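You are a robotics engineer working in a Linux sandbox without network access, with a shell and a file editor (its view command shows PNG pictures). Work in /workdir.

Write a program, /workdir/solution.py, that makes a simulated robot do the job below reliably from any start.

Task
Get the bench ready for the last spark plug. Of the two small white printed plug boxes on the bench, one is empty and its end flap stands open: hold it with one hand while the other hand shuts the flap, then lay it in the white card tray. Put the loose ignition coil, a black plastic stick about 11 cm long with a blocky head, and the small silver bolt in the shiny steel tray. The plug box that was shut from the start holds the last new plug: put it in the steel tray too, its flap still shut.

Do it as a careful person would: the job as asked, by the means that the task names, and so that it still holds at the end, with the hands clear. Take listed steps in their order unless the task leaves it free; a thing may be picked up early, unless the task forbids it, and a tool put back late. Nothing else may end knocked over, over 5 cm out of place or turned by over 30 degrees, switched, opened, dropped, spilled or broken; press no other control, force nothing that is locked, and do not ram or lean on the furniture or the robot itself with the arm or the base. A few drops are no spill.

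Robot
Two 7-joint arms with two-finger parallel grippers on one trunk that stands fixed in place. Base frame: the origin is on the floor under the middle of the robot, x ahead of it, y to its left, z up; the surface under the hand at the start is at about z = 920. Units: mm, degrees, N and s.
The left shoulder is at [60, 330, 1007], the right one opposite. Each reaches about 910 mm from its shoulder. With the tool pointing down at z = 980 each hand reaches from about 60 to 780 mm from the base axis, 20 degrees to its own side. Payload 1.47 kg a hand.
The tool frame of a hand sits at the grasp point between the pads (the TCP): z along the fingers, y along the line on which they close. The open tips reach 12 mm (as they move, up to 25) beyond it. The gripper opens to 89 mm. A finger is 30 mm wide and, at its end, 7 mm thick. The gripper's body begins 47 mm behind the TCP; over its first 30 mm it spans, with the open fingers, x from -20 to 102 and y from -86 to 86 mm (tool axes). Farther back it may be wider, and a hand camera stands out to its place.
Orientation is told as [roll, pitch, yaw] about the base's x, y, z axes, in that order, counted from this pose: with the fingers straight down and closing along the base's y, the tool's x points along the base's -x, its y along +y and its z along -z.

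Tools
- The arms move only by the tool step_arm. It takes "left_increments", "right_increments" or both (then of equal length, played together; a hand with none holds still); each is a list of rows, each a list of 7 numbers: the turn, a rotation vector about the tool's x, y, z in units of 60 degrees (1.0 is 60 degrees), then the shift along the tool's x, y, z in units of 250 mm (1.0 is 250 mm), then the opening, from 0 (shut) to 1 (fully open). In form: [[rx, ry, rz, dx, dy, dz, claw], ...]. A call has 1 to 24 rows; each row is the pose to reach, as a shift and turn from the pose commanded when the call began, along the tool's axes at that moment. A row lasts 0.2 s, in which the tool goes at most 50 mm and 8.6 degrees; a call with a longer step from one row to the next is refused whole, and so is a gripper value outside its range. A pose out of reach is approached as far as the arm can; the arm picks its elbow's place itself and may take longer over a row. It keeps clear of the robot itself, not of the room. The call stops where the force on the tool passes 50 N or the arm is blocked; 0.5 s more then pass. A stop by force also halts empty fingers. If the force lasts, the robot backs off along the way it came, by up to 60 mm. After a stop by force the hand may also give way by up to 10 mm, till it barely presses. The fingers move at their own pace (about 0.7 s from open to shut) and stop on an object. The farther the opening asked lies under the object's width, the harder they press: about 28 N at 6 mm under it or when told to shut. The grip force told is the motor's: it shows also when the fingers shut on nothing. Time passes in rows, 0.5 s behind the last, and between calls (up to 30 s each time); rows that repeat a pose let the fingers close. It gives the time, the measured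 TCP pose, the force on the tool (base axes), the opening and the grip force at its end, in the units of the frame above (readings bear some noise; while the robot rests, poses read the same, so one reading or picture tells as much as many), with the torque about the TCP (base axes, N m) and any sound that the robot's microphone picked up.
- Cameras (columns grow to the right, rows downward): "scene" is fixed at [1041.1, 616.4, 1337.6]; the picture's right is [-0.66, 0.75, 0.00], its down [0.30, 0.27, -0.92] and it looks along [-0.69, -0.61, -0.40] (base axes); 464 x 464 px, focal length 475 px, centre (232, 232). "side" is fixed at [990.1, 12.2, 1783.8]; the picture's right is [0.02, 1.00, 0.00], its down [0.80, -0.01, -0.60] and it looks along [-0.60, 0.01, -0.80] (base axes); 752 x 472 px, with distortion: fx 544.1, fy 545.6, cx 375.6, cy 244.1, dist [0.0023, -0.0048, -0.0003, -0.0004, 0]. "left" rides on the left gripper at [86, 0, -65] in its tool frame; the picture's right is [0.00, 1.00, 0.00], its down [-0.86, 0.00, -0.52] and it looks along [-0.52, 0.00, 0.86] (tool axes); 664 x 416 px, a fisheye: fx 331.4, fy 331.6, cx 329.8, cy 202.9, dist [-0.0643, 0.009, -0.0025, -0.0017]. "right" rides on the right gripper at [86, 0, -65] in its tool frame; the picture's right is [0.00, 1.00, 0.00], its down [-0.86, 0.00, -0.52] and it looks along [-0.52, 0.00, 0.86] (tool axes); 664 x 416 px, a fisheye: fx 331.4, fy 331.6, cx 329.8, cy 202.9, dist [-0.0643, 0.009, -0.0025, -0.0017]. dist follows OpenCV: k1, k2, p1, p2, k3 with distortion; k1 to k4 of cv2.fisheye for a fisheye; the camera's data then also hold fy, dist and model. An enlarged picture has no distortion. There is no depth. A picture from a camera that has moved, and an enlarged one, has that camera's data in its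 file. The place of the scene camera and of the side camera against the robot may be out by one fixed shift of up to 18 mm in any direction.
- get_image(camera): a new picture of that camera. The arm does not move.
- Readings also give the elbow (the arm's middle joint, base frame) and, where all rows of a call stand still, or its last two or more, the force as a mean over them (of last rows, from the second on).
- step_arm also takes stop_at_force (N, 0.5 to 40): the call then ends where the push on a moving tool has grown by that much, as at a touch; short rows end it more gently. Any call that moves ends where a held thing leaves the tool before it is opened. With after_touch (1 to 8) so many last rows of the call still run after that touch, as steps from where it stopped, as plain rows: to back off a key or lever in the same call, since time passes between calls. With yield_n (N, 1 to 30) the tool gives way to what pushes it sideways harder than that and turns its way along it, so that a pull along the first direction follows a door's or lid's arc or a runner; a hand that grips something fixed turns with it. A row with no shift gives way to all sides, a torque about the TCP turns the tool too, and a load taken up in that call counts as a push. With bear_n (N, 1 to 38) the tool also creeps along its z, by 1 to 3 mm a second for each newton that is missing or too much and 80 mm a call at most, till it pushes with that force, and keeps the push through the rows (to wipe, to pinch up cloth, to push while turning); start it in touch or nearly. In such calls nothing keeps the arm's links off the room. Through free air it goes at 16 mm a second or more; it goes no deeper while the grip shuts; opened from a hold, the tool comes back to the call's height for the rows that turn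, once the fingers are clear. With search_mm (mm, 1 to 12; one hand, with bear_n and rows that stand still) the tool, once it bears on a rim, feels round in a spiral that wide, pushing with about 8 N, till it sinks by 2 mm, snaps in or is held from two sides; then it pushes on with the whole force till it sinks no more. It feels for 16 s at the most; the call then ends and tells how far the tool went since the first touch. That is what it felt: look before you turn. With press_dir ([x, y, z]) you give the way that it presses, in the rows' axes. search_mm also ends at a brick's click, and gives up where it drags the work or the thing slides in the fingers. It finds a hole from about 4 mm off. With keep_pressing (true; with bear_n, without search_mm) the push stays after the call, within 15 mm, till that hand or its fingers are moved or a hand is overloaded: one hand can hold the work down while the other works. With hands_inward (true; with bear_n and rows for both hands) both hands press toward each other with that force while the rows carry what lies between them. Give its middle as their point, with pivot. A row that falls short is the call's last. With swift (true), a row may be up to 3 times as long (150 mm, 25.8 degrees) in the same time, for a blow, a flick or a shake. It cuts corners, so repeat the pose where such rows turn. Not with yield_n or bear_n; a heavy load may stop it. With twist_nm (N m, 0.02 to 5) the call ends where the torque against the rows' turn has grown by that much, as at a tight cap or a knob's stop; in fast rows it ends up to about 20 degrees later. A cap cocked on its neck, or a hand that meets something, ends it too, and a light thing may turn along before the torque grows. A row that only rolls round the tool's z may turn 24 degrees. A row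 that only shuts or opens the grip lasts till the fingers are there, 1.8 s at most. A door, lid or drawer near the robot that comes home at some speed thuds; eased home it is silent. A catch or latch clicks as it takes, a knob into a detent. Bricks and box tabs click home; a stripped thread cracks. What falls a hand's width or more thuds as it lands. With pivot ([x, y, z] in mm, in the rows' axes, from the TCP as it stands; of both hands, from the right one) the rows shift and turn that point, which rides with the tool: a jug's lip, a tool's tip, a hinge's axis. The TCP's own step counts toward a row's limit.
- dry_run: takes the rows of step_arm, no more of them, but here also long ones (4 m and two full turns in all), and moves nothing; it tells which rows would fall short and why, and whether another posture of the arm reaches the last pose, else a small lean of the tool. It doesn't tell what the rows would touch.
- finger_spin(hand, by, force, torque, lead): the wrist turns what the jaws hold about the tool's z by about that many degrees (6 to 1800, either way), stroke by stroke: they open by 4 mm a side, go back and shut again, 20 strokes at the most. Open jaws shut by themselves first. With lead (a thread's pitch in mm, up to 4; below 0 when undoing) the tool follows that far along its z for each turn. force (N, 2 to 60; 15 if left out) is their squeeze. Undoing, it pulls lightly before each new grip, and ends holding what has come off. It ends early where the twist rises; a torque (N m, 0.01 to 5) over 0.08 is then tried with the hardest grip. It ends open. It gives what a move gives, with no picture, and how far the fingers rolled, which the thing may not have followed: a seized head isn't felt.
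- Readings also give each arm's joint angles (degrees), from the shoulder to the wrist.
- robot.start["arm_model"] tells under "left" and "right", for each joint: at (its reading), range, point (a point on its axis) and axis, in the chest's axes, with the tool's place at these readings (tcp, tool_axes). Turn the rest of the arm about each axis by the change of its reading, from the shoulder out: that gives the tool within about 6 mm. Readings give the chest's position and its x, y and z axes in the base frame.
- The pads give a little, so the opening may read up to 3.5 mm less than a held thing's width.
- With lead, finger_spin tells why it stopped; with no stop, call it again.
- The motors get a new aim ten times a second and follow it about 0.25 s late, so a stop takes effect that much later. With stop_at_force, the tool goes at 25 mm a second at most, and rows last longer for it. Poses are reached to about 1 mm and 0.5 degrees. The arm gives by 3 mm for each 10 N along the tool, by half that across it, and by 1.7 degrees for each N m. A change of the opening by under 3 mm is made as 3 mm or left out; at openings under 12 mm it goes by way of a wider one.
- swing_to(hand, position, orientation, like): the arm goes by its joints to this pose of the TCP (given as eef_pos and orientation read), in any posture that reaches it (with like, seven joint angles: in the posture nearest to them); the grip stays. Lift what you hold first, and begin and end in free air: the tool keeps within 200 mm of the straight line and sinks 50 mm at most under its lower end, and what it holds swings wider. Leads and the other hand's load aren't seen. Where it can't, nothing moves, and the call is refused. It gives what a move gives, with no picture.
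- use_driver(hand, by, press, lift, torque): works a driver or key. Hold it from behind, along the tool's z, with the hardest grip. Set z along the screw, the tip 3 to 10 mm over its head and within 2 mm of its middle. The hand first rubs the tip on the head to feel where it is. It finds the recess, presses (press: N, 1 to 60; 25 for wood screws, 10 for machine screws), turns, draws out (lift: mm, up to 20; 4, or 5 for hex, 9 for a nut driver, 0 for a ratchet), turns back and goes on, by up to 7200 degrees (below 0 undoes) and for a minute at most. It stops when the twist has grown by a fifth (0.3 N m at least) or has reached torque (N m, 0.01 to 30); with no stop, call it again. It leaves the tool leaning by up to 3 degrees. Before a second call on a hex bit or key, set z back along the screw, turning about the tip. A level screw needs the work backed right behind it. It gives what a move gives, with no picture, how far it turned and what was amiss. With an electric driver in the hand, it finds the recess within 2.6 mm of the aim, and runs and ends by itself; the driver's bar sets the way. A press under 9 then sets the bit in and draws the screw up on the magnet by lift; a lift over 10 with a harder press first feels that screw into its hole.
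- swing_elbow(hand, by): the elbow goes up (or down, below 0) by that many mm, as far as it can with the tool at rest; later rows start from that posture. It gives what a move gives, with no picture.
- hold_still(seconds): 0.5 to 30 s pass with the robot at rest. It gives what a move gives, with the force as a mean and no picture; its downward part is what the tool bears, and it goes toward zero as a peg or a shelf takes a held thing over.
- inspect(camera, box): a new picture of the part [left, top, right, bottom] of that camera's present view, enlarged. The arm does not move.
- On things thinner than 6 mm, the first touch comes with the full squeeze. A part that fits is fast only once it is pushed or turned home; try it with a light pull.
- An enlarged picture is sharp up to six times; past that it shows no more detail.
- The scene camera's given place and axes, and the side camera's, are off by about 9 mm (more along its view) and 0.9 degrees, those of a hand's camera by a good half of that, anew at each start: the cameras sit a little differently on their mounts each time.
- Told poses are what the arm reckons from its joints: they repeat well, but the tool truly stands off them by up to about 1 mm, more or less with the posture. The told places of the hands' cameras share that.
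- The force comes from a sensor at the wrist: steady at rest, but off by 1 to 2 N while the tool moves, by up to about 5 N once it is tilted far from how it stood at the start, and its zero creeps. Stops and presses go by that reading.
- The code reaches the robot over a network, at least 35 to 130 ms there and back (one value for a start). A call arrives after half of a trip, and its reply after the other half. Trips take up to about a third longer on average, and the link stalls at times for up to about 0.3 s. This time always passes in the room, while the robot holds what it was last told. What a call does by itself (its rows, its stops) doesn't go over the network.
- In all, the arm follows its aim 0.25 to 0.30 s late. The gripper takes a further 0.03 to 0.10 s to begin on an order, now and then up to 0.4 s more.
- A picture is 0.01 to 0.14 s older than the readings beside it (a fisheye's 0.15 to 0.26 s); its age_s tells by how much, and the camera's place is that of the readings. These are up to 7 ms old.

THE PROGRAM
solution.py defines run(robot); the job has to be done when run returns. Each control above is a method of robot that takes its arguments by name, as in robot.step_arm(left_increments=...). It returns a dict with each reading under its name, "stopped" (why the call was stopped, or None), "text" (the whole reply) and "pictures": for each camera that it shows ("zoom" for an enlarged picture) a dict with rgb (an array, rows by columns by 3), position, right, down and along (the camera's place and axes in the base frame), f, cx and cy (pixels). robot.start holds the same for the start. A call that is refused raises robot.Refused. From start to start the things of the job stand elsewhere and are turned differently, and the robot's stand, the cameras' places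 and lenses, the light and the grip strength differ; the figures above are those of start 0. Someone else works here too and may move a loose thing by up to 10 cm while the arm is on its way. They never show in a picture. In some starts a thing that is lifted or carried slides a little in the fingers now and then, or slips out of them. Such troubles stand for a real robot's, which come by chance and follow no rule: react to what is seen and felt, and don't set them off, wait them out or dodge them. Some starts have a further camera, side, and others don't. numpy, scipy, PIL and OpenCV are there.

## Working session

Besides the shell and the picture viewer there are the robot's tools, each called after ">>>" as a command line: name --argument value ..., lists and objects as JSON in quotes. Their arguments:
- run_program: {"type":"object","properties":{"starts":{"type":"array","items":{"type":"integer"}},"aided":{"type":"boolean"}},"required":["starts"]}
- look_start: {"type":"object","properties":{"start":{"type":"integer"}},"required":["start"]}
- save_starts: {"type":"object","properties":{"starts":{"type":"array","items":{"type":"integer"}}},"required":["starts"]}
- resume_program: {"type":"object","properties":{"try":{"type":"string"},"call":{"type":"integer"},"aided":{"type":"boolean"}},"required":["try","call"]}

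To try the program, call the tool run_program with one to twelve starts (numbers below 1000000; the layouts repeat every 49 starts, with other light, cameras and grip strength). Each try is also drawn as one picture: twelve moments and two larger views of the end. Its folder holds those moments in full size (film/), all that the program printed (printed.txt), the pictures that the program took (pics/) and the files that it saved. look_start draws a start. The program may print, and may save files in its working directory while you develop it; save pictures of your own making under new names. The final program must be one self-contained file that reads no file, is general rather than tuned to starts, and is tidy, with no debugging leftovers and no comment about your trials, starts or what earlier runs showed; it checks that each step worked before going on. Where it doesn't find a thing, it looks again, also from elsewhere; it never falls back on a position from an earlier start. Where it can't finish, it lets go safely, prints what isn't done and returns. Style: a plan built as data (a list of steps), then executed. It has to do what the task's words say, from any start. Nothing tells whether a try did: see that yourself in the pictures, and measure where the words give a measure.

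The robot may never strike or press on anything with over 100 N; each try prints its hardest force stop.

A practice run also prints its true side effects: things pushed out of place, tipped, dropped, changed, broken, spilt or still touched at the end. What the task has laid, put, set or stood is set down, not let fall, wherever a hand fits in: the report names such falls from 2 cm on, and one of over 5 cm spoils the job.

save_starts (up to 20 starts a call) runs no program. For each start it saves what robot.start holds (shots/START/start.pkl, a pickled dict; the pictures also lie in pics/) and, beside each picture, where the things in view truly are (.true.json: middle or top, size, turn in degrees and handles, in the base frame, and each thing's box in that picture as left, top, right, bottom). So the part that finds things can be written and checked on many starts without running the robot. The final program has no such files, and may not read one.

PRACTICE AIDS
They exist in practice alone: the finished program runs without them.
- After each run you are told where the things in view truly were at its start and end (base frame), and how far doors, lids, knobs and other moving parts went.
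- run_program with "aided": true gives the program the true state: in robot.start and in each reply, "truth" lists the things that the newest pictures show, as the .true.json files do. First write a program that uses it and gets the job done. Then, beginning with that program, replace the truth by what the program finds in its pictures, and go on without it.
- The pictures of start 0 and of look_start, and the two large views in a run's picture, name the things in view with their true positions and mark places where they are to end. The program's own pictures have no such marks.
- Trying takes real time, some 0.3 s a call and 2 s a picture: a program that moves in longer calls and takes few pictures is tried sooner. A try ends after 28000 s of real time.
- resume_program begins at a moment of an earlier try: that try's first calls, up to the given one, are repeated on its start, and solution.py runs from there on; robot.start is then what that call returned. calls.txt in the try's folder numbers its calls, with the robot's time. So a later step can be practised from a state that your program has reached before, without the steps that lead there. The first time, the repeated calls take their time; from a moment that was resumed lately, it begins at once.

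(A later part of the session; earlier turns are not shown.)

>>> run_program --starts '[31337,48611,90210,155002,238765,301999,444123,567890,612047,733301,845512,987654]'

```text
start 31337: the program ran to its end; ended at 294 s after 151 calls; force stops 0; side effects: none; picture: runs/036_start31337/film.png
truly, at the start (base frame, mm): number 1 plug box middle [511.0, -225.0, 932.0], turned 23.0 degrees; end flap middle [567.0, -201.0, 953.0], turned to 130.0 degrees (shut 0.0, open 170.0); white card tray middle [347.0, 22.0, 935.0], turned -135.0 degrees; coil bolt middle [355.0, 203.0, 925.0], turned -90.0 degrees; steel parts tray middle [606.0, 393.0, 932.0], turned -35.0 degrees; ignition coil middle [757.0, 389.0, 932.0], turned -82.0 degrees; number 3 plug box middle [700.0, -100.0, 932.0], turned -90.0 degrees; cardboard plug sleeve middle [523.0, -30.0, 927.0], turned -80.0 degrees; cardboard plug sleeve middle [564.0, -104.0, 927.0], turned -150.0 degrees; old number 1 spark plug middle [696.0, 216.0, 927.0], turned 113.0 degrees; old number 2 spark plug middle [710.0, 161.0, 927.0], turned 96.0 degrees; end flap middle [700.0, -151.0, 932.0], turned to 0.0 degrees (shut 0.0, open 170.0)
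truly, at the end (base frame, mm): number 1 plug box middle [345.0, 19.0, 936.0], turned -135.0 degrees; end flap middle [309.0, -16.0, 936.0], turned to 0.0 degrees (shut 0.0, open 170.0); white card tray middle [347.0, 22.0, 935.0], turned -135.0 degrees; coil bolt middle [550.0, 394.0, 929.0], turned 111.0 degrees; steel parts tray middle [606.0, 393.0, 932.0], turned -35.0 degrees; ignition coil middle [604.0, 409.0, 936.0], turned 144.0 degrees; number 3 plug box middle [606.0, 367.0, 936.0], turned -35.0 degrees; blue rag middle [594.0, -485.0, 926.0], its own corners [[523.0, -627.0, 923.0], [528.0, -626.0, 929.0], [530.0, -345.0, 929.0], [526.0, -346.0, 923.0]], 53% lying open; red screwdriver middle [635.0, 615.0, 933.0], turned -31.0 degrees
truly, parts that move: end flap turns from 0 (shut) to 170 (open) degrees: 130 at the start, 130 to 130 on the way, 130 at the end; end flap turns from 0 (shut) to 170 (open) degrees: 0 at the start, 0 to 0 on the way, 0 at the end; end flap turns from 0 (shut) to 170 (open) degrees: 130 at the start, 0 to 130 on the way, 0 at the end; blue ratchet square drive turns from 0 (shut) to 360 (open) degrees: 0 at the start, 0 to 0 on the way, 0 at the end; blue ratchet reverse lever turns from -25 (shut) to 25 (open) degrees: 25 at the start, 25 to 25 on the way, 25 at the end; end flap turns from 0 (shut) to 170 (open) degrees: 130 at the start, 130 to 130 on the way, 130 at the end; end flap turns from 0 (shut) to 170 (open) degrees: 130 at the start, 130 to 130 on the way, 130 at the end; end flap turns from 0 (shut) to 170 (open) degrees: 130 at the start, 130 to 130 on the way, 130 at the end
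Trying to shut the flap of the empty box: the empty box is no longer where it was.
The bench is ready.

start 48611: the program ran to its end; ended at 255 s after 137 calls; force stops 0; side effects: none; picture: runs/036_start48611/film.png
truly, at the start (base frame, mm): number 1 plug box middle [477.0, -275.0, 932.0], turned 174.0 degrees; end flap middle [417.0, -269.0, 953.0], turned to 130.0 degrees (shut 0.0, open 170.0); white card tray middle [341.0, 15.0, 935.0], turned 52.0 degrees; coil bolt middle [305.0, 203.0, 925.0], turned -90.0 degrees; steel parts tray middle [550.0, 359.0, 932.0], turned 107.0 degrees; ignition coil middle [707.0, 389.0, 932.0], turned -82.0 degrees; number 3 plug box middle [650.0, -100.0, 932.0], turned -90.0 degrees; cardboard plug sleeve middle [473.0, -30.0, 927.0], turned -80.0 degrees; cardboard plug sleeve middle [514.0, -104.0, 927.0], turned -150.0 degrees; old number 1 spark plug middle [646.0, 216.0, 927.0], turned 113.0 degrees; old number 2 spark plug middle [660.0, 161.0, 927.0], turned 96.0 degrees; end flap middle [650.0, -150.0, 932.0], turned to 0.0 degrees (shut 0.0, open 170.0)
truly, at the end (base frame, mm): number 1 plug box middle [340.0, 14.0, 936.0], turned -129.0 degrees; end flap middle [309.0, -26.0, 936.0], turned to 0.0 degrees (shut 0.0, open 170.0); white card tray middle [341.0, 15.0, 935.0], turned 52.0 degrees; coil bolt middle [595.0, 325.0, 929.0], turned -105.0 degrees; steel parts tray middle [550.0, 359.0, 932.0], turned 107.0 degrees; ignition coil middle [542.0, 346.0, 936.0], turned -73.0 degrees; number 3 plug box middle [565.0, 382.0, 936.0], turned -72.0 degrees; blue rag middle [544.0, -485.0, 926.0], its own corners [[473.0, -627.0, 923.0], [478.0, -626.0, 929.0], [480.0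, -345.0, 929.0], [476.0, -346.0, 923.0]], 53% lying open; red screwdriver middle [585.0, 615.0, 933.0], turned -31.0 degrees; end flap middle [580.0, 334.0, 936.0], turned to 0.0 degrees (shut 0.0, open 170.0)
truly, parts that move: end flap turns from 0 (shut) to 170 (open) degrees: 130 at the start, 130 to 130 on the way, 130 at the end; end flap turns from 0 (shut) to 170 (open) degrees: 0 at the start, 0 to 0 on the way, 0 at the end; end flap turns from 0 (shut) to 170 (open) degrees: 130 at the start, 0 to 130 on the way, 0 at the end; blue ratchet square drive turns from 0 (shut) to 360 (open) degrees: 0 at the start, 0 to 0 on the way, 0 at the end; blue ratchet reverse lever turns from -25 (shut) to 25 (open) degrees: 25 at the start, 25 to 25 on the way, 25 at the end; end flap turns from 0 (shut) to 170 (open) degrees: 130 at the start, 130 to 130 on the way, 130 at the end; end flap turns from 0 (shut) to 170 (open) degrees: 130 at the start, 130 to 130 on the way, 130 at the end; end flap turns from 0 (shut) to 170 (open) degrees: 130 at the start, 0.1 to 130 on the way, 0.1 at the end
The bench is ready.

start 90210: the program ran to its end; ended at 270 s after 142 calls; force stops 0; side effects: none; picture: runs/036_start90210/film.png
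truly, at the start (base frame, mm): number 1 plug box middle [592.0, -349.0, 932.0], turned 129.0 degrees; end flap middle [554.0, -302.0, 953.0], turned to 130.0 degrees (shut 0.0, open 170.0); white card tray middle [452.0, -136.0, 935.0], turned -177.0 degrees; coil bolt middle [405.0, 103.0, 925.0], turned -90.0 degrees; steel parts tray middle [544.0, 73.0, 932.0], turned -141.0 degrees; ignition coil middle [807.0, 289.0, 932.0], turned -82.0 degrees; number 3 plug box middle [750.0, -200.0, 932.0], turned -90.0 degrees; cardboard plug sleeve middle [573.0, -130.0, 927.0], turned -80.0 degrees; cardboard plug sleeve middle [614.0, -204.0, 927.0], turned -150.0 degrees
truly, at the end (base frame, mm): number 1 plug box middle [449.0, -137.0, 936.0], turned -177.0 degrees; end flap middle [399.0, -140.0, 936.0], turned to 0.0 degrees (shut 0.0, open 170.0); white card tray middle [452.0, -136.0, 935.0], turned -177.0 degrees; coil bolt middle [560.0, 125.0, 929.0], turned 6.0 degrees; steel parts tray middle [544.0, 73.0, 932.0], turned -141.0 degrees; ignition coil middle [564.0, 71.0, 936.0], turned 40.0 degrees; number 3 plug box middle [520.0, 79.0, 936.0], turned 39.0 degrees; blue rag middle [644.0, -585.0, 926.0], its own corners [[573.0, -727.0, 923.0], [578.0, -726.0, 929.0], [579.0, -445.0, 929.0], [575.0, -446.0, 923.0]], 53% lying open
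truly, parts that move: end flap turns from 0 (shut) to 170 (open) degrees: 130 at the start, 0 to 130 on the way, 0 at the end; end flap turns from 0 (shut) to 170 (open) degrees: 130 at the start, 130 to 130 on the way, 130 at the end; end flap turns from 0 (shut) to 170 (open) degrees: 0 at the start, 0 to 0 on the way, 0 at the end; blue ratchet reverse lever turns from -25 (shut) to 25 (open) degrees: 25 at the start, 25 to 25 on the way, 25 at the end; blue ratchet square drive turns from 0 (shut) to 360 (open) degrees: 0 at the start, 0 to 0 on the way, 0 at the end; end flap turns from 0 (shut) to 170 (open) degrees: 130 at the start, 130 to 130 on the way, 130 at the end; end flap turns from 0 (shut) to 170 (open) degrees: 130 at the start, 130 to 130 on the way, 130 at the end; end flap turns from 0 (shut) to 170 (open) degrees: 130 at the start, 130 to 130 on the way, 130 at the end
The bench is ready.

start 155002: the program ran to its end; ended at 279 s after 153 calls; force stops 0; side effects: none; picture: runs/036_start155002/film.png
truly, at the start (base frame, mm): number 1 plug box middle [422.0, -446.0, 932.0], turned -120.0 degrees; end flap middle [391.0, -498.0, 953.0], turned to 130.0 degrees (shut 0.0, open 170.0); white card tray middle [417.0, -234.0, 935.0], turned -155.0 degrees; coil bolt middle [355.0, 103.0, 925.0], turned -90.0 degrees; steel parts tray middle [485.0, 123.0, 932.0], turned 69.0 degrees; ignition coil middle [757.0, 289.0, 932.0], turned -82.0 degrees; number 3 plug box middle [700.0, -200.0, 932.0], turned -90.0 degrees; cardboard plug sleeve middle [523.0, -130.0, 927.0], turned -80.0 degrees; blue rag middle [594.0, -585.0, 926.0], its own corners [[523.0, -727.0, 923.0], [528.0, -726.0, 929.0], [529.0, -445.0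, 929.0], [525.0, -446.0, 923.0]], 53% lying open; cardboard plug sleeve middle [564.0, -204.0, 927.0], turned -150.0 degrees
truly, at the end (base frame, mm): number 1 plug box middle [417.0, -235.0, 936.0], turned -155.0 degrees; end flap middle [371.0, -256.0, 936.0], turned to 0.0 degrees (shut 0.0, open 170.0); white card tray middle [417.0, -234.0, 935.0], turned -155.0 degrees; coil bolt middle [499.0, 67.0, 929.0], turned -144.0 degrees; steel parts tray middle [485.0, 123.0, 932.0], turned 69.0 degrees; ignition coil middle [469.0, 116.0, 936.0], turned -112.0 degrees; number 3 plug box middle [511.0, 129.0, 936.0], turned 69.0 degrees; blue rag middle [594.0, -585.0, 926.0], its own corners [[523.0, -727.0, 923.0], [528.0, -726.0, 929.0], [529.0, -445.0, 929.0], [525.0, -446.0, 923.0]], 53% lying open; red screwdriver middle [635.0, 515.0, 933.0], turned -31.0 degrees
truly, parts that move: end flap turns from 0 (shut) to 170 (open) degrees: 130 at the start, 0 to 130 on the way, 0 at the end; end flap turns from 0 (shut) to 170 (open) degrees: 130 at the start, 130 to 130 on the way, 130 at the end; end flap turns from 0 (shut) to 170 (open) degrees: 0 at the start, 0 to 0 on the way, 0 at the end; blue ratchet reverse lever turns from -25 (shut) to 25 (open) degrees: 25 at the start, 25 to 25 on the way, 25 at the end; blue ratchet square drive turns from 0 (shut) to 360 (open) degrees: 0 at the start, 0 to 0 on the way, 0 at the end; end flap turns from 0 (shut) to 170 (open) degrees: 130 at the start, 130 to 130 on the way, 130 at the end; end flap turns from 0 (shut) to 170 (open) degrees: 130 at the start, 130 to 130 on the way, 130 at the end; end flap turns from 0 (shut) to 170 (open) degrees: 130 at the start, 130 to 130 on the way, 130 at the end
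Trying to put the coil in the steel tray: the coil is no longer where it was.
The bench is ready.

start 238765: the program ran to its end; ended at 309 s after 157 calls; force stops 0; side effects: none; picture: runs/036_start238765/film.png
truly, at the start (base frame, mm): number 1 plug box middle [421.0, -332.0, 932.0], turned -82.0 degrees; end flap middle [429.0, -392.0, 953.0], turned to 130.0 degrees (shut 0.0, open 170.0); white card tray middle [290.0, -205.0, 935.0], turned -104.0 degrees; coil bolt middle [305.0, 203.0, 925.0], turned -90.0 degrees; steel parts tray middle [424.0, 238.0, 932.0], turned -29.0 degrees; ignition coil middle [707.0, 389.0, 932.0], turned -82.0 degrees; number 3 plug box middle [650.0, -100.0, 932.0], turned -90.0 degrees; cardboard plug sleeve middle [473.0, -30.0, 927.0], turned -80.0 degrees; cardboard plug sleeve middle [514.0, -104.0, 927.0], turned -150.0 degrees; old number 2 spark plug middle [660.0, 161.0, 927.0], turned 96.0 degrees; old number 1 spark plug middle [646.0, 216.0, 927.0], turned 113.0 degrees; end flap middle [650.0, -150.0, 932.0], turned to 0.0 degrees (shut 0.0, open 170.0); blue ratchet reverse lever middle [740.0, -53.0, 937.0], turned to 25.0 degrees (shut -25.0, open 25.0)
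truly, at the end (base frame, mm): number 1 plug box middle [290.0, -207.0, 936.0], turned -104.0 degrees; end flap middle [278.0, -256.0, 936.0], turned to 0.0 degrees (shut 0.0, open 170.0); white card tray middle [291.0, -205.0, 935.0], turned -104.0 degrees; coil bolt middle [367.0, 230.0, 929.0], turned 119.0 degrees; steel parts tray middle [424.0, 238.0, 932.0], turned -29.0 degrees; ignition coil middle [420.0, 253.0, 936.0], turned 151.0 degrees; number 3 plug box middle [427.0, 213.0, 936.0], turned -29.0 degrees; blue rag middle [544.0, -485.0, 926.0], its own corners [[473.0, -627.0, 923.0], [478.0, -626.0, 929.0], [480.0, -345.0, 929.0], [476.0, -346.0, 923.0]], 53% lying open; red screwdriver middle [585.0, 615.0, 933.0], turned -31.0 degrees; end flap middle [471.0, 188.0, 936.0], turned to 0.0 degrees (shut 0.0, open 170.0)
truly, parts that move: end flap turns from 0 (shut) to 170 (open) degrees: 130 at the start, 130 to 130 on the way, 130 at the end; end flap turns from 0 (shut) to 170 (open) degrees: 0 at the start, 0 to 0 on the way, 0 at the end; blue ratchet reverse lever turns from -25 (shut) to 25 (open) degrees: 25 at the start, 25 to 25 on the way, 25 at the end; end flap turns from 0 (shut) to 170 (open) degrees: 130 at the start, 0 to 130 on the way, 0 at the end; blue ratchet square drive turns from 0 (shut) to 360 (open) degrees: 0 at the start, 0 to 0 on the way, 0 at the end; end flap turns from 0 (shut) to 170 (open) degrees: 130 at the start, 130 to 130 on the way, 130 at the end; end flap turns from 0 (shut) to 170 (open) degrees: 130 at the start, 130 to 130 on the way, 130 at the end; end flap turns from 0 (shut) to 170 (open) degrees: 130 at the start, 130 to 130 on the way, 130 at the end
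Trying to put the full box in the steel tray: the full box is not between the fingers.
The bench is ready.

start 301999: the program ran to its end; ended at 268 s after 142 calls; force stops 0; side effects: none; picture: runs/036_start301999/film.png
truly, at the start (base frame, mm): number 1 plug box middle [681.0, -348.0, 932.0], turned -24.0 degrees; end flap middle [736.0, -373.0, 953.0], turned to 130.0 degrees (shut 0.0, open 170.0); white card tray middle [383.0, -167.0, 935.0], turned 22.0 degrees; coil bolt middle [355.0, 153.0, 925.0], turned -90.0 degrees; steel parts tray middle [359.0, -1.0, 932.0], turned 88.0 degrees; ignition coil middle [757.0, 339.0, 932.0], turned -82.0 degrees; number 3 plug box middle [700.0, -150.0, 932.0], turned -90.0 degrees; cardboard plug sleeve middle [523.0, -80.0, 927.0], turned -80.0 degrees; cardboard plug sleeve middle [564.0, -154.0, 927.0], turned -150.0 degrees; old number 2 spark plug middle [710.0, 111.0, 927.0], turned 96.0 degrees
truly, at the end (base frame, mm): number 1 plug box middle [380.0, -169.0, 936.0], turned -158.0 degrees; end flap middle [334.0, -188.0, 936.0], turned to 0.0 degrees (shut 0.0, open 170.0); white card tray middle [383.0, -167.0, 935.0], turned 22.0 degrees; coil bolt middle [392.0, -49.0, 929.0], turned -124.0 degrees; steel parts tray middle [360.0, -1.0, 932.0], turned 88.0 degrees; ignition coil middle [348.0, -13.0, 936.0], turned -91.0 degrees; number 3 plug box middle [382.0, 13.0, 936.0], turned 88.0 degrees; blue rag middle [594.0, -535.0, 926.0], its own corners [[523.0, -677.0, 923.0], [528.0, -676.0, 929.0], [530.0, -395.0, 929.0], [525.0, -396.0, 923.0]], 53% lying open; red screwdriver middle [635.0, 565.0, 933.0], turned -31.0 degrees
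truly, parts that move: end flap turns from 0 (shut) to 170 (open) degrees: 130 at the start, 0 to 130 on the way, 0 at the end; blue ratchet square drive turns from 0 (shut) to 360 (open) degrees: 0 at the start, 0 to 0 on the way, 0 at the end; end flap turns from 0 (shut) to 170 (open) degrees: 130 at the start, 130 to 130 on the way, 130 at the end; end flap turns from 0 (shut) to 170 (open) degrees: 0 at the start, 0 to 0 on the way, 0 at the end; blue ratchet reverse lever turns from -25 (shut) to 25 (open) degrees: 25 at the start, 25 to 25 on the way, 25 at the end; end flap turns from 0 (shut) to 170 (open) degrees: 130 at the start, 130 to 130 on the way, 130 at the end; end flap turns from 0 (shut) to 170 (open) degrees: 130 at the start, 130 to 130 on the way, 130 at the end; end flap turns from 0 (shut) to 170 (open) degrees: 130 at the start, 130 to 130 on the way, 130 at the end
The bench is ready.

start 444123: the program ran to its end; ended at 305 s after 171 calls; force stops 0; side effects: none; picture: runs/036_start444123/film.png
truly, at the start (base frame, mm): number 1 plug box middle [757.0, -193.0, 932.0], turned 178.0 degrees; end flap middle [697.0, -191.0, 953.0], turned to 130.0 degrees (shut 0.0, open 170.0); white card tray middle [404.0, 28.0, 935.0], turned -33.0 degrees; coil bolt middle [405.0, 204.0, 925.0], turned -90.0 degrees; steel parts tray middle [471.0, 391.0, 932.0], turned -15.0 degrees; ignition coil middle [807.0, 389.0, 932.0], turned -82.0 degrees; number 3 plug box middle [750.0, -100.0, 932.0], turned -90.0 degrees; cardboard plug sleeve middle [573.0, -30.0, 927.0], turned -80.0 degrees; cardboard plug sleeve middle [614.0, -104.0, 927.0], turned -150.0 degrees
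truly, at the end (base frame, mm): number 1 plug box middle [403.0, 28.0, 936.0], turned 147.0 degrees; end flap middle [361.0, 55.0, 936.0], turned to 0.0 degrees (shut 0.0, open 170.0); white card tray middle [402.0, 29.0, 935.0], turned -33.0 degrees; coil bolt middle [527.0, 408.0, 929.0], turned -160.0 degrees; steel parts tray middle [473.0, 390.0, 932.0], turned -14.0 degrees; ignition coil middle [485.0, 365.0, 947.0], turned 78.0 degrees; number 3 plug box middle [465.0, 414.0, 936.0], turned -15.0 degrees; end flap middle [514.0, 401.0, 936.0], turned to 0.0 degrees (shut 0.0, open 170.0); blue rag middle [645.0, -485.0, 926.0], its own corners [[573.0, -627.0, 923.0], [578.0, -626.0, 929.0], [580.0, -345.0, 929.0], [576.0, -346.0, 923.0]], 53% lying open
truly, parts that move: end flap turns from 0 (shut) to 170 (open) degrees: 130 at the start, 0 to 130 on the way, 0 at the end; blue ratchet square drive turns from 0 (shut) to 360 (open) degrees: 0 at the start, 0 to 0 on the way, 0 at the end; blue ratchet reverse lever turns from -25 (shut) to 25 (open) degrees: 25 at the start, 25 to 25 on the way, 25 at the end; end flap turns from 0 (shut) to 170 (open) degrees: 130 at the start, 130 to 130 on the way, 130 at the end; end flap turns from 0 (shut) to 170 (open) degrees: 0 at the start, 0 to 0 on the way, 0 at the end; end flap turns from 0 (shut) to 170 (open) degrees: 130 at the start, 130 to 130 on the way, 130 at the end; end flap turns from 0 (shut) to 170 (open) degrees: 130 at the start, 130 to 130 on the way, 130 at the end; end flap turns from 0 (shut) to 170 (open) degrees: 130 at the start, 130 to 130 on the way, 130 at the end
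Trying to put the coil in the steel tray: the coil is not between the fingers.
Trying to put the coil in the steel tray: the coil is not between the fingers.
The bench is ready.

start 567890: the program ran to its end; ended at 279 s after 142 calls; force stops 0; side effects: none; picture: runs/036_start567890/film.png
truly, at the start (base frame, mm): number 1 plug box middle [566.0, -285.0, 932.0], turned -21.0 degrees; end flap middle [623.0, -306.0, 953.0], turned to 130.0 degrees (shut 0.0, open 170.0); white card tray middle [321.0, -4.0, 935.0], turned -149.0 degrees; coil bolt middle [355.0, 103.0, 925.0], turned -90.0 degrees; steel parts tray middle [465.0, 203.0, 932.0], turned -178.0 degrees; ignition coil middle [757.0, 289.0, 932.0], turned -82.0 degrees; number 3 plug box middle [700.0, -200.0, 932.0], turned -90.0 degrees; cardboard plug sleeve middle [523.0, -130.0, 927.0], turned -80.0 degrees; cardboard plug sleeve middle [564.0, -204.0, 927.0], turned -150.0 degrees; old number 1 spark plug middle [696.0, 116.0, 927.0], turned 113.0 degrees; old number 2 spark plug middle [710.0, 61.0, 927.0], turned 96.0 degrees
truly, at the end (base frame, mm): number 1 plug box middle [319.0, -6.0, 936.0], turned -149.0 degrees; end flap middle [276.0, -32.0, 936.0], turned to 0.0 degrees (shut 0.0, open 170.0); white card tray middle [321.0, -4.0, 935.0], turned -149.0 degrees; coil bolt middle [421.0, 172.0, 929.0], turned -40.0 degrees; steel parts tray middle [465.0, 203.0, 932.0], turned -178.0 degrees; ignition coil middle [455.0, 214.0, 936.0], turned -178.0 degrees; number 3 plug box middle [479.0, 182.0, 936.0], turned -178.0 degrees; blue rag middle [594.0, -585.0, 926.0], its own corners [[523.0, -727.0, 923.0], [528.0, -726.0, 929.0], [529.0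, -445.0, 929.0], [525.0, -446.0, 923.0]], 53% lying open; red screwdriver middle [635.0, 515.0, 933.0], turned -31.0 degrees; end flap middle [429.0, 181.0, 936.0], turned to 0.0 degrees (shut 0.0, open 170.0)
truly, parts that move: end flap turns from 0 (shut) to 170 (open) degrees: 130 at the start, 0 to 130 on the way, 0 at the end; end flap turns from 0 (shut) to 170 (open) degrees: 130 at the start, 130 to 130 on the way, 130 at the end; end flap turns from 0 (shut) to 170 (open) degrees: 0 at the start, 0 to 0 on the way, 0 at the end; blue ratchet reverse lever turns from -25 (shut) to 25 (open) degrees: 25 at the start, 25 to 25 on the way, 25 at the end; blue ratchet square drive turns from 0 (shut) to 360 (open) degrees: 0 at the start, 0 to 0 on the way, 0 at the end; end flap turns from 0 (shut) to 170 (open) degrees: 130 at the start, 130 to 130 on the way, 130 at the end; end flap turns from 0 (shut) to 170 (open) degrees: 130 at the start, 130 to 130 on the way, 130 at the end; end flap turns from 0 (shut) to 170 (open) degrees: 130 at the start, 130 to 130 on the way, 130 at the end
The bench is ready.

start 612047: the program ran to its end; ended at 274 s after 142 calls; force stops 0; side effects: none; picture: runs/036_start612047/film.png
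truly, at the start (base frame, mm): number 1 plug box middle [421.0, -332.0, 932.0], turned -82.0 degrees; end flap middle [429.0, -392.0, 953.0], turned to 130.0 degrees (shut 0.0, open 170.0); white card tray middle [290.0, -205.0, 935.0], turned -104.0 degrees; coil bolt middle [305.0, 203.0, 925.0], turned -90.0 degrees; steel parts tray middle [424.0, 238.0, 932.0], turned -29.0 degrees; ignition coil middle [707.0, 389.0, 932.0], turned -82.0 degrees; number 3 plug box middle [650.0, -100.0, 932.0], turned -90.0 degrees; cardboard plug sleeve middle [473.0, -30.0, 927.0], turned -80.0 degrees; cardboard plug sleeve middle [514.0, -104.0, 927.0], turned -150.0 degrees; old number 2 spark plug middle [660.0, 161.0, 927.0], turned 96.0 degrees; old number 1 spark plug middle [646.0, 216.0, 927.0], turned 113.0 degrees; end flap middle [650.0, -150.0, 932.0], turned to 0.0 degrees (shut 0.0, open 170.0); blue ratchet reverse lever middle [740.0, -53.0, 937.0], turned to 25.0 degrees (shut -25.0, open 25.0)
truly, at the end (base frame, mm): number 1 plug box middle [290.0, -207.0, 936.0], turned -104.0 degrees; end flap middle [278.0, -256.0, 936.0], turned to 0.0 degrees (shut 0.0, open 170.0); white card tray middle [291.0, -205.0, 935.0], turned -104.0 degrees; coil bolt middle [367.0, 231.0, 929.0], turned 119.0 degrees; steel parts tray middle [424.0, 238.0, 932.0], turned -29.0 degrees; ignition coil middle [420.0, 255.0, 936.0], turned 151.0 degrees; number 3 plug box middle [427.0, 213.0, 936.0], turned -29.0 degrees; blue rag middle [544.0, -485.0, 926.0], its own corners [[473.0, -627.0, 923.0], [478.0, -626.0, 929.0], [480.0, -345.0, 929.0], [476.0, -346.0, 923.0]], 53% lying open; red screwdriver middle [585.0, 615.0, 933.0], turned -31.0 degrees; end flap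 middle [471.0, 188.0, 936.0], turned to 0.0 degrees (shut 0.0, open 170.0)
truly, parts that move: end flap turns from 0 (shut) to 170 (open) degrees: 130 at the start, 130 to 130 on the way, 130 at the end; end flap turns from 0 (shut) to 170 (open) degrees: 0 at the start, 0 to 0 on the way, 0 at the end; blue ratchet reverse lever turns from -25 (shut) to 25 (open) degrees: 25 at the start, 25 to 25 on the way, 25 at the end; end flap turns from 0 (shut) to 170 (open) degrees: 130 at the start, 0 to 130 on the way, 0 at the end; blue ratchet square drive turns from 0 (shut) to 360 (open) degrees: 0 at the start, 0 to 0 on the way, 0 at the end; end flap turns from 0 (shut) to 170 (open) degrees: 130 at the start, 130 to 130 on the way, 130 at the end; end flap turns from 0 (shut) to 170 (open) degrees: 130 at the start, 130 to 130 on the way, 130 at the end; end flap turns from 0 (shut) to 170 (open) degrees: 130 at the start, 13.3 to 130 on the way, 13.3 at the end
The bench is ready.

start 733301: the program ran to its end; ended at 261 s after 137 calls; force stops 0; side effects: none; picture: runs/036_start733301/film.png
truly, at the start (base frame, mm): number 1 plug box middle [447.0, -288.0, 932.0], turned -22.0 degrees; end flap middle [503.0, -311.0, 953.0], turned to 130.0 degrees (shut 0.0, open 170.0); white card tray middle [475.0, 142.0, 935.0], turned 95.0 degrees; coil bolt middle [355.0, 203.0, 925.0], turned -90.0 degrees; steel parts tray middle [592.0, 343.0, 932.0], turned 109.0 degrees; ignition coil middle [757.0, 389.0, 932.0], turned -82.0 degrees; number 3 plug box middle [700.0, -100.0, 932.0], turned -90.0 degrees; cardboard plug sleeve middle [523.0, -30.0, 927.0], turned -80.0 degrees; cardboard plug sleeve middle [564.0, -104.0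, 927.0], turned -150.0 degrees; old number 1 spark plug middle [696.0, 216.0, 927.0], turned 113.0 degrees; old number 2 spark plug middle [710.0, 161.0, 927.0], turned 96.0 degrees
truly, at the end (base frame, mm): number 1 plug box middle [475.0, 139.0, 936.0], turned -86.0 degrees; end flap middle [479.0, 89.0, 936.0], turned to 0.0 degrees (shut 0.0, open 170.0); white card tray middle [475.0, 142.0, 935.0], turned 95.0 degrees; coil bolt middle [640.0, 309.0, 929.0], turned -103.0 degrees; steel parts tray middle [592.0, 343.0, 932.0], turned 109.0 degrees; ignition coil middle [586.0, 329.0, 936.0], turned -72.0 degrees; number 3 plug box middle [606.0, 364.0, 936.0], turned -71.0 degrees; blue rag middle [594.0, -485.0, 926.0], its own corners [[523.0, -627.0, 923.0], [528.0, -626.0, 929.0], [530.0, -345.0, 929.0], [526.0, -346.0, 923.0]], 53% lying open; red screwdriver middle [635.0, 615.0, 933.0], turned -31.0 degrees; end flap middle [622.0, 317.0, 936.0], turned to 0.0 degrees (shut 0.0, open 170.0)
truly, parts that move: end flap turns from 0 (shut) to 170 (open) degrees: 130 at the start, 0 to 130 on the way, 0 at the end; blue ratchet square drive turns from 0 (shut) to 360 (open) degrees: 0 at the start, 0 to 0 on the way, 0 at the end; blue ratchet reverse lever turns from -25 (shut) to 25 (open) degrees: 25 at the start, 25 to 25 on the way, 25 at the end; end flap turns from 0 (shut) to 170 (open) degrees: 130 at the start, 130 to 130 on the way, 130 at the end; end flap turns from 0 (shut) to 170 (open) degrees: 0 at the start, 0 to 0 on the way, 0 at the end; end flap turns from 0 (shut) to 170 (open) degrees: 130 at the start, 130 to 130 on the way, 130 at the end; end flap turns from 0 (shut) to 170 (open) degrees: 130 at the start, 130 to 130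 on the way, 130 at the end; end flap turns from 0 (shut) to 170 (open) degrees: 130 at the start, 130 to 130 on the way, 130 at the end
The bench is ready.

start 845512: the program ran to its end; ended at 310 s after 157 calls; force stops 0; side effects: none; picture: runs/036_start845512/film.png
truly, at the start (base frame, mm): number 1 plug box middle [637.0, -283.0, 932.0], turned 86.0 degrees; end flap middle [641.0, -223.0, 953.0], turned to 130.0 degrees (shut 0.0, open 170.0); white card tray middle [332.0, -52.0, 935.0], turned 1.0 degrees; coil bolt middle [355.0, 154.0, 925.0], turned -90.0 degrees; steel parts tray middle [485.0, 199.0, 932.0], turned -50.0 degrees; ignition coil middle [757.0, 339.0, 932.0], turned -82.0 degrees; number 3 plug box middle [700.0, -150.0, 932.0], turned -90.0 degrees; cardboard plug sleeve middle [523.0, -80.0, 927.0], turned -80.0 degrees; cardboard plug sleeve middle [564.0, -154.0, 927.0], turned -150.0 degrees; old number 1 spark plug middle [696.0, 166.0, 927.0], turned 113.0 degrees; old number 2 spark plug middle [710.0, 111.0, 927.0], turned 96.0 degrees
truly, at the end (base frame, mm): number 1 plug box middle [331.0, -52.0, 936.0], turned -179.0 degrees; end flap middle [280.0, -53.0, 936.0], turned to 0.0 degrees (shut 0.0, open 170.0); white card tray middle [332.0, -52.0, 935.0], turned 1.0 degrees; coil bolt middle [542.0, 184.0, 929.0], turned -82.0 degrees; steel parts tray middle [485.0, 199.0, 932.0], turned -50.0 degrees; ignition coil middle [486.0, 179.0, 936.0], turned -50.0 degrees; number 3 plug box middle [492.0, 223.0, 936.0], turned -50.0 degrees; blue rag middle [595.0, -535.0, 926.0], its own corners [[523.0, -677.0, 923.0], [528.0, -676.0, 929.0], [530.0, -395.0, 929.0], [526.0, -396.0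, 923.0]], 53% lying open; red screwdriver middle [635.0, 565.0, 933.0], turned -31.0 degrees
truly, parts that move: end flap turns from 0 (shut) to 170 (open) degrees: 130 at the start, 0 to 130 on the way, 0 at the end; blue ratchet square drive turns from 0 (shut) to 360 (open) degrees: 0 at the start, 0 to 0 on the way, 0 at the end; blue ratchet reverse lever turns from -25 (shut) to 25 (open) degrees: 25 at the start, 25 to 25 on the way, 25 at the end; end flap turns from 0 (shut) to 170 (open) degrees: 130 at the start, 130 to 130 on the way, 130 at the end; end flap turns from 0 (shut) to 170 (open) degrees: 0 at the start, 0 to 0 on the way, 0 at the end; end flap turns from 0 (shut) to 170 (open) degrees: 130 at the start, 130 to 130 on the way, 130 at the end; end flap turns from 0 (shut) to 170 (open) degrees: 130 at the start, 130 to 130 on the way, 130 at the end; end flap turns from 0 (shut) to 170 (open) degrees: 130 at the start, 130 to 130 on the way, 130 at the end
The bench is ready.

start 987654: the program ran to its end; ended at 268 s after 140 calls; force stops 0; side effects: none; picture: runs/036_start987654/film.png
truly, at the start (base frame, mm): number 1 plug box middle [486.0, -284.0, 932.0], turned 15.0 degrees; end flap middle [545.0, -269.0, 953.0], turned to 130.0 degrees (shut 0.0, open 170.0); white card tray middle [408.0, 94.0, 935.0], turned -150.0 degrees; coil bolt middle [355.0, 204.0, 925.0], turned -90.0 degrees; steel parts tray middle [586.0, 332.0, 932.0], turned 165.0 degrees; ignition coil middle [757.0, 389.0, 932.0], turned -82.0 degrees; number 3 plug box middle [700.0, -100.0, 932.0], turned -90.0 degrees; cardboard plug sleeve middle [523.0, -30.0, 927.0], turned -80.0 degrees; cardboard plug sleeve middle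 [564.0, -104.0, 927.0], turned -150.0 degrees; end flap middle [700.0, -150.0, 932.0], turned to 0.0 degrees (shut 0.0, open 170.0)
truly, at the end (base frame, mm): number 1 plug box middle [406.0, 94.0, 936.0], turned -150.0 degrees; end flap middle [362.0, 69.0, 936.0], turned to 0.0 degrees (shut 0.0, open 170.0); white card tray middle [408.0, 94.0, 935.0], turned -150.0 degrees; coil bolt middle [532.0, 313.0, 929.0], turned 132.0 degrees; steel parts tray middle [586.0, 332.0, 932.0], turned 165.0 degrees; ignition coil middle [579.0, 348.0, 936.0], turned 164.0 degrees; number 3 plug box middle [596.0, 308.0, 936.0], turned -15.0 degrees; blue rag middle [595.0, -485.0, 926.0], its own corners [[523.0, -627.0, 923.0], [528.0, -626.0, 929.0], [530.0, -345.0, 929.0], [526.0, -346.0, 923.0]], 53% lying open; red screwdriver middle [635.0, 615.0, 933.0], turned -31.0 degrees
truly, parts that move: end flap turns from 0 (shut) to 170 (open) degrees: 130 at the start, 130 to 130 on the way, 130 at the end; end flap turns from 0 (shut) to 170 (open) degrees: 0 at the start, 0 to 0 on the way, 0 at the end; end flap turns from 0 (shut) to 170 (open) degrees: 130 at the start, 0 to 130 on the way, 0 at the end; blue ratchet square drive turns from 0 (shut) to 360 (open) degrees: 0 at the start, 0 to 0 on the way, 0 at the end; blue ratchet reverse lever turns from -25 (shut) to 25 (open) degrees: 25 at the start, 25 to 25 on the way, 25 at the end; end flap turns from 0 (shut) to 170 (open) degrees: 130 at the start, 130 to 130 on the way, 130 at the end; end flap turns from 0 (shut) to 170 (open) degrees: 130 at the start, 130 to 130 on the way, 130 at the end; end flap turns from 0 (shut) to 170 (open) degrees: 130 at the start, 130 to 130 on the way, 130 at the end
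The bench is ready.
```

```bash
cd /workdir; python3 - <<'E'
import cv2, numpy as np, glob
ims=[]
for s in [31337, 48611, 90210, 155002, 238765, 301999, 444123, 567890, 612047, 733301, 845512, 987654]:
    ps=sorted(glob.glob(f'runs/036_start{s}/pics/*.png'))[-2:]
    for p in ps:
        im=cv2.imread(p)[0:330,167:497].copy(); cv2.putText(im,str(s),(4,20),0,.7,(0,255,255),2); ims.append(im)
m=np.vstack([np.hstack(ims[k:k+6]) for k in range(0,24,6)])
cv2.imwrite('/tmp/m.png',m)
E
cmp solution.py runs/036_start31337/solution.py && echo final-in-place; grep -c "not between" runs/03[46]_*/printed.txt | grep -v ":0"; grep -l "no longer where" runs/03[46]_*/printed.txt
```

```text
final-in-place
runs/034_start201/printed.txt:1
runs/034_start205/printed.txt:1
runs/034_start208/printed.txt:1
runs/034_start211/printed.txt:1
runs/036_start238765/printed.txt:1
runs/036_start444123/printed.txt:2
runs/034_start201/printed.txt
runs/034_start204/printed.txt
runs/034_start205/printed.txt
runs/034_start206/printed.txt
runs/034_start210/printed.txt
runs/036_start155002/printed.txt
runs/036_start31337/printed.txt
```

View /tmp/m.png

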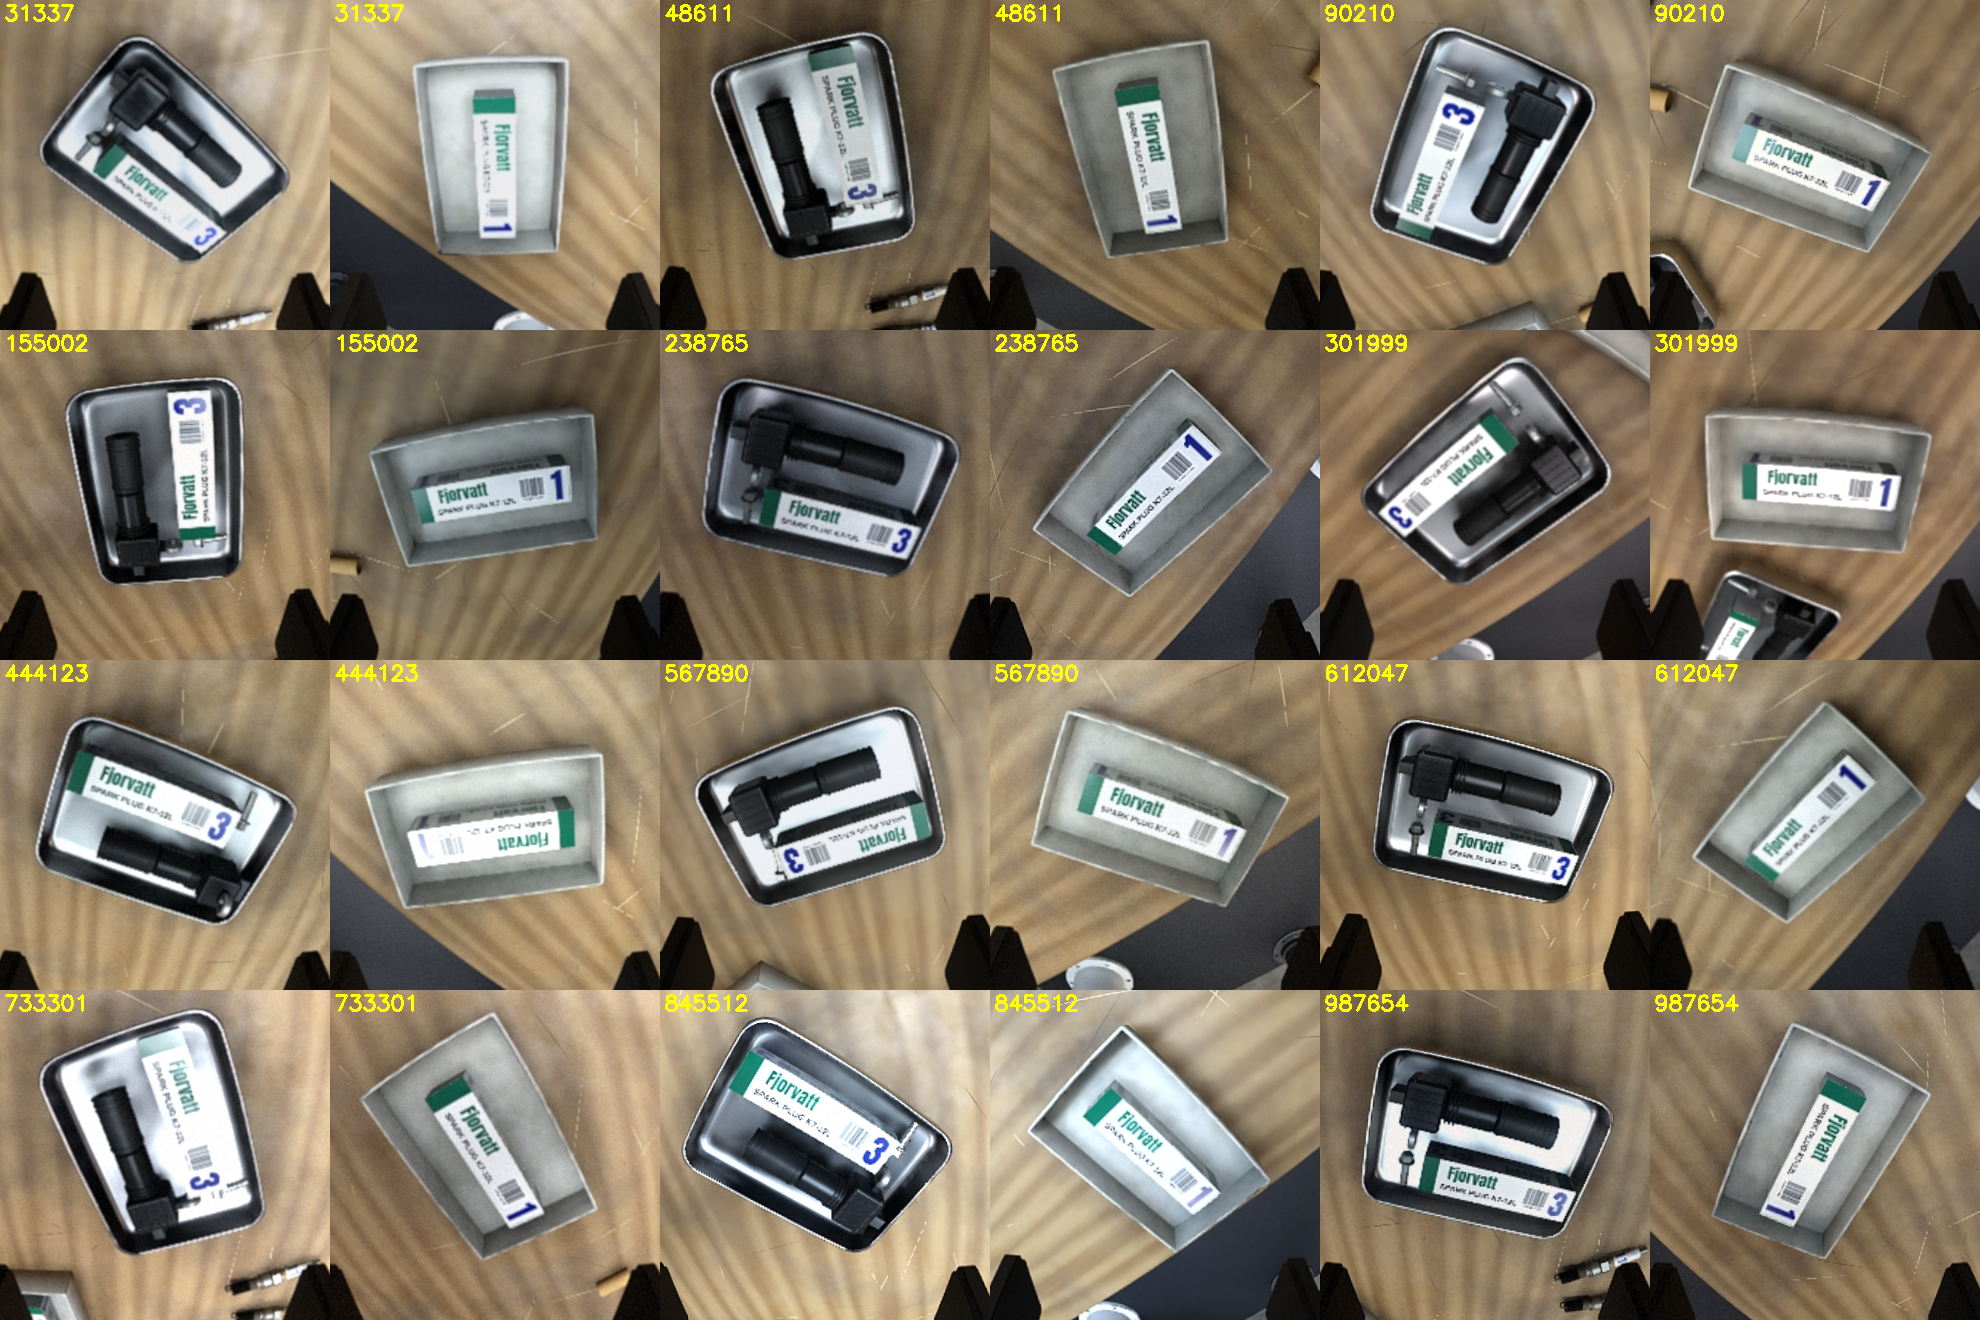

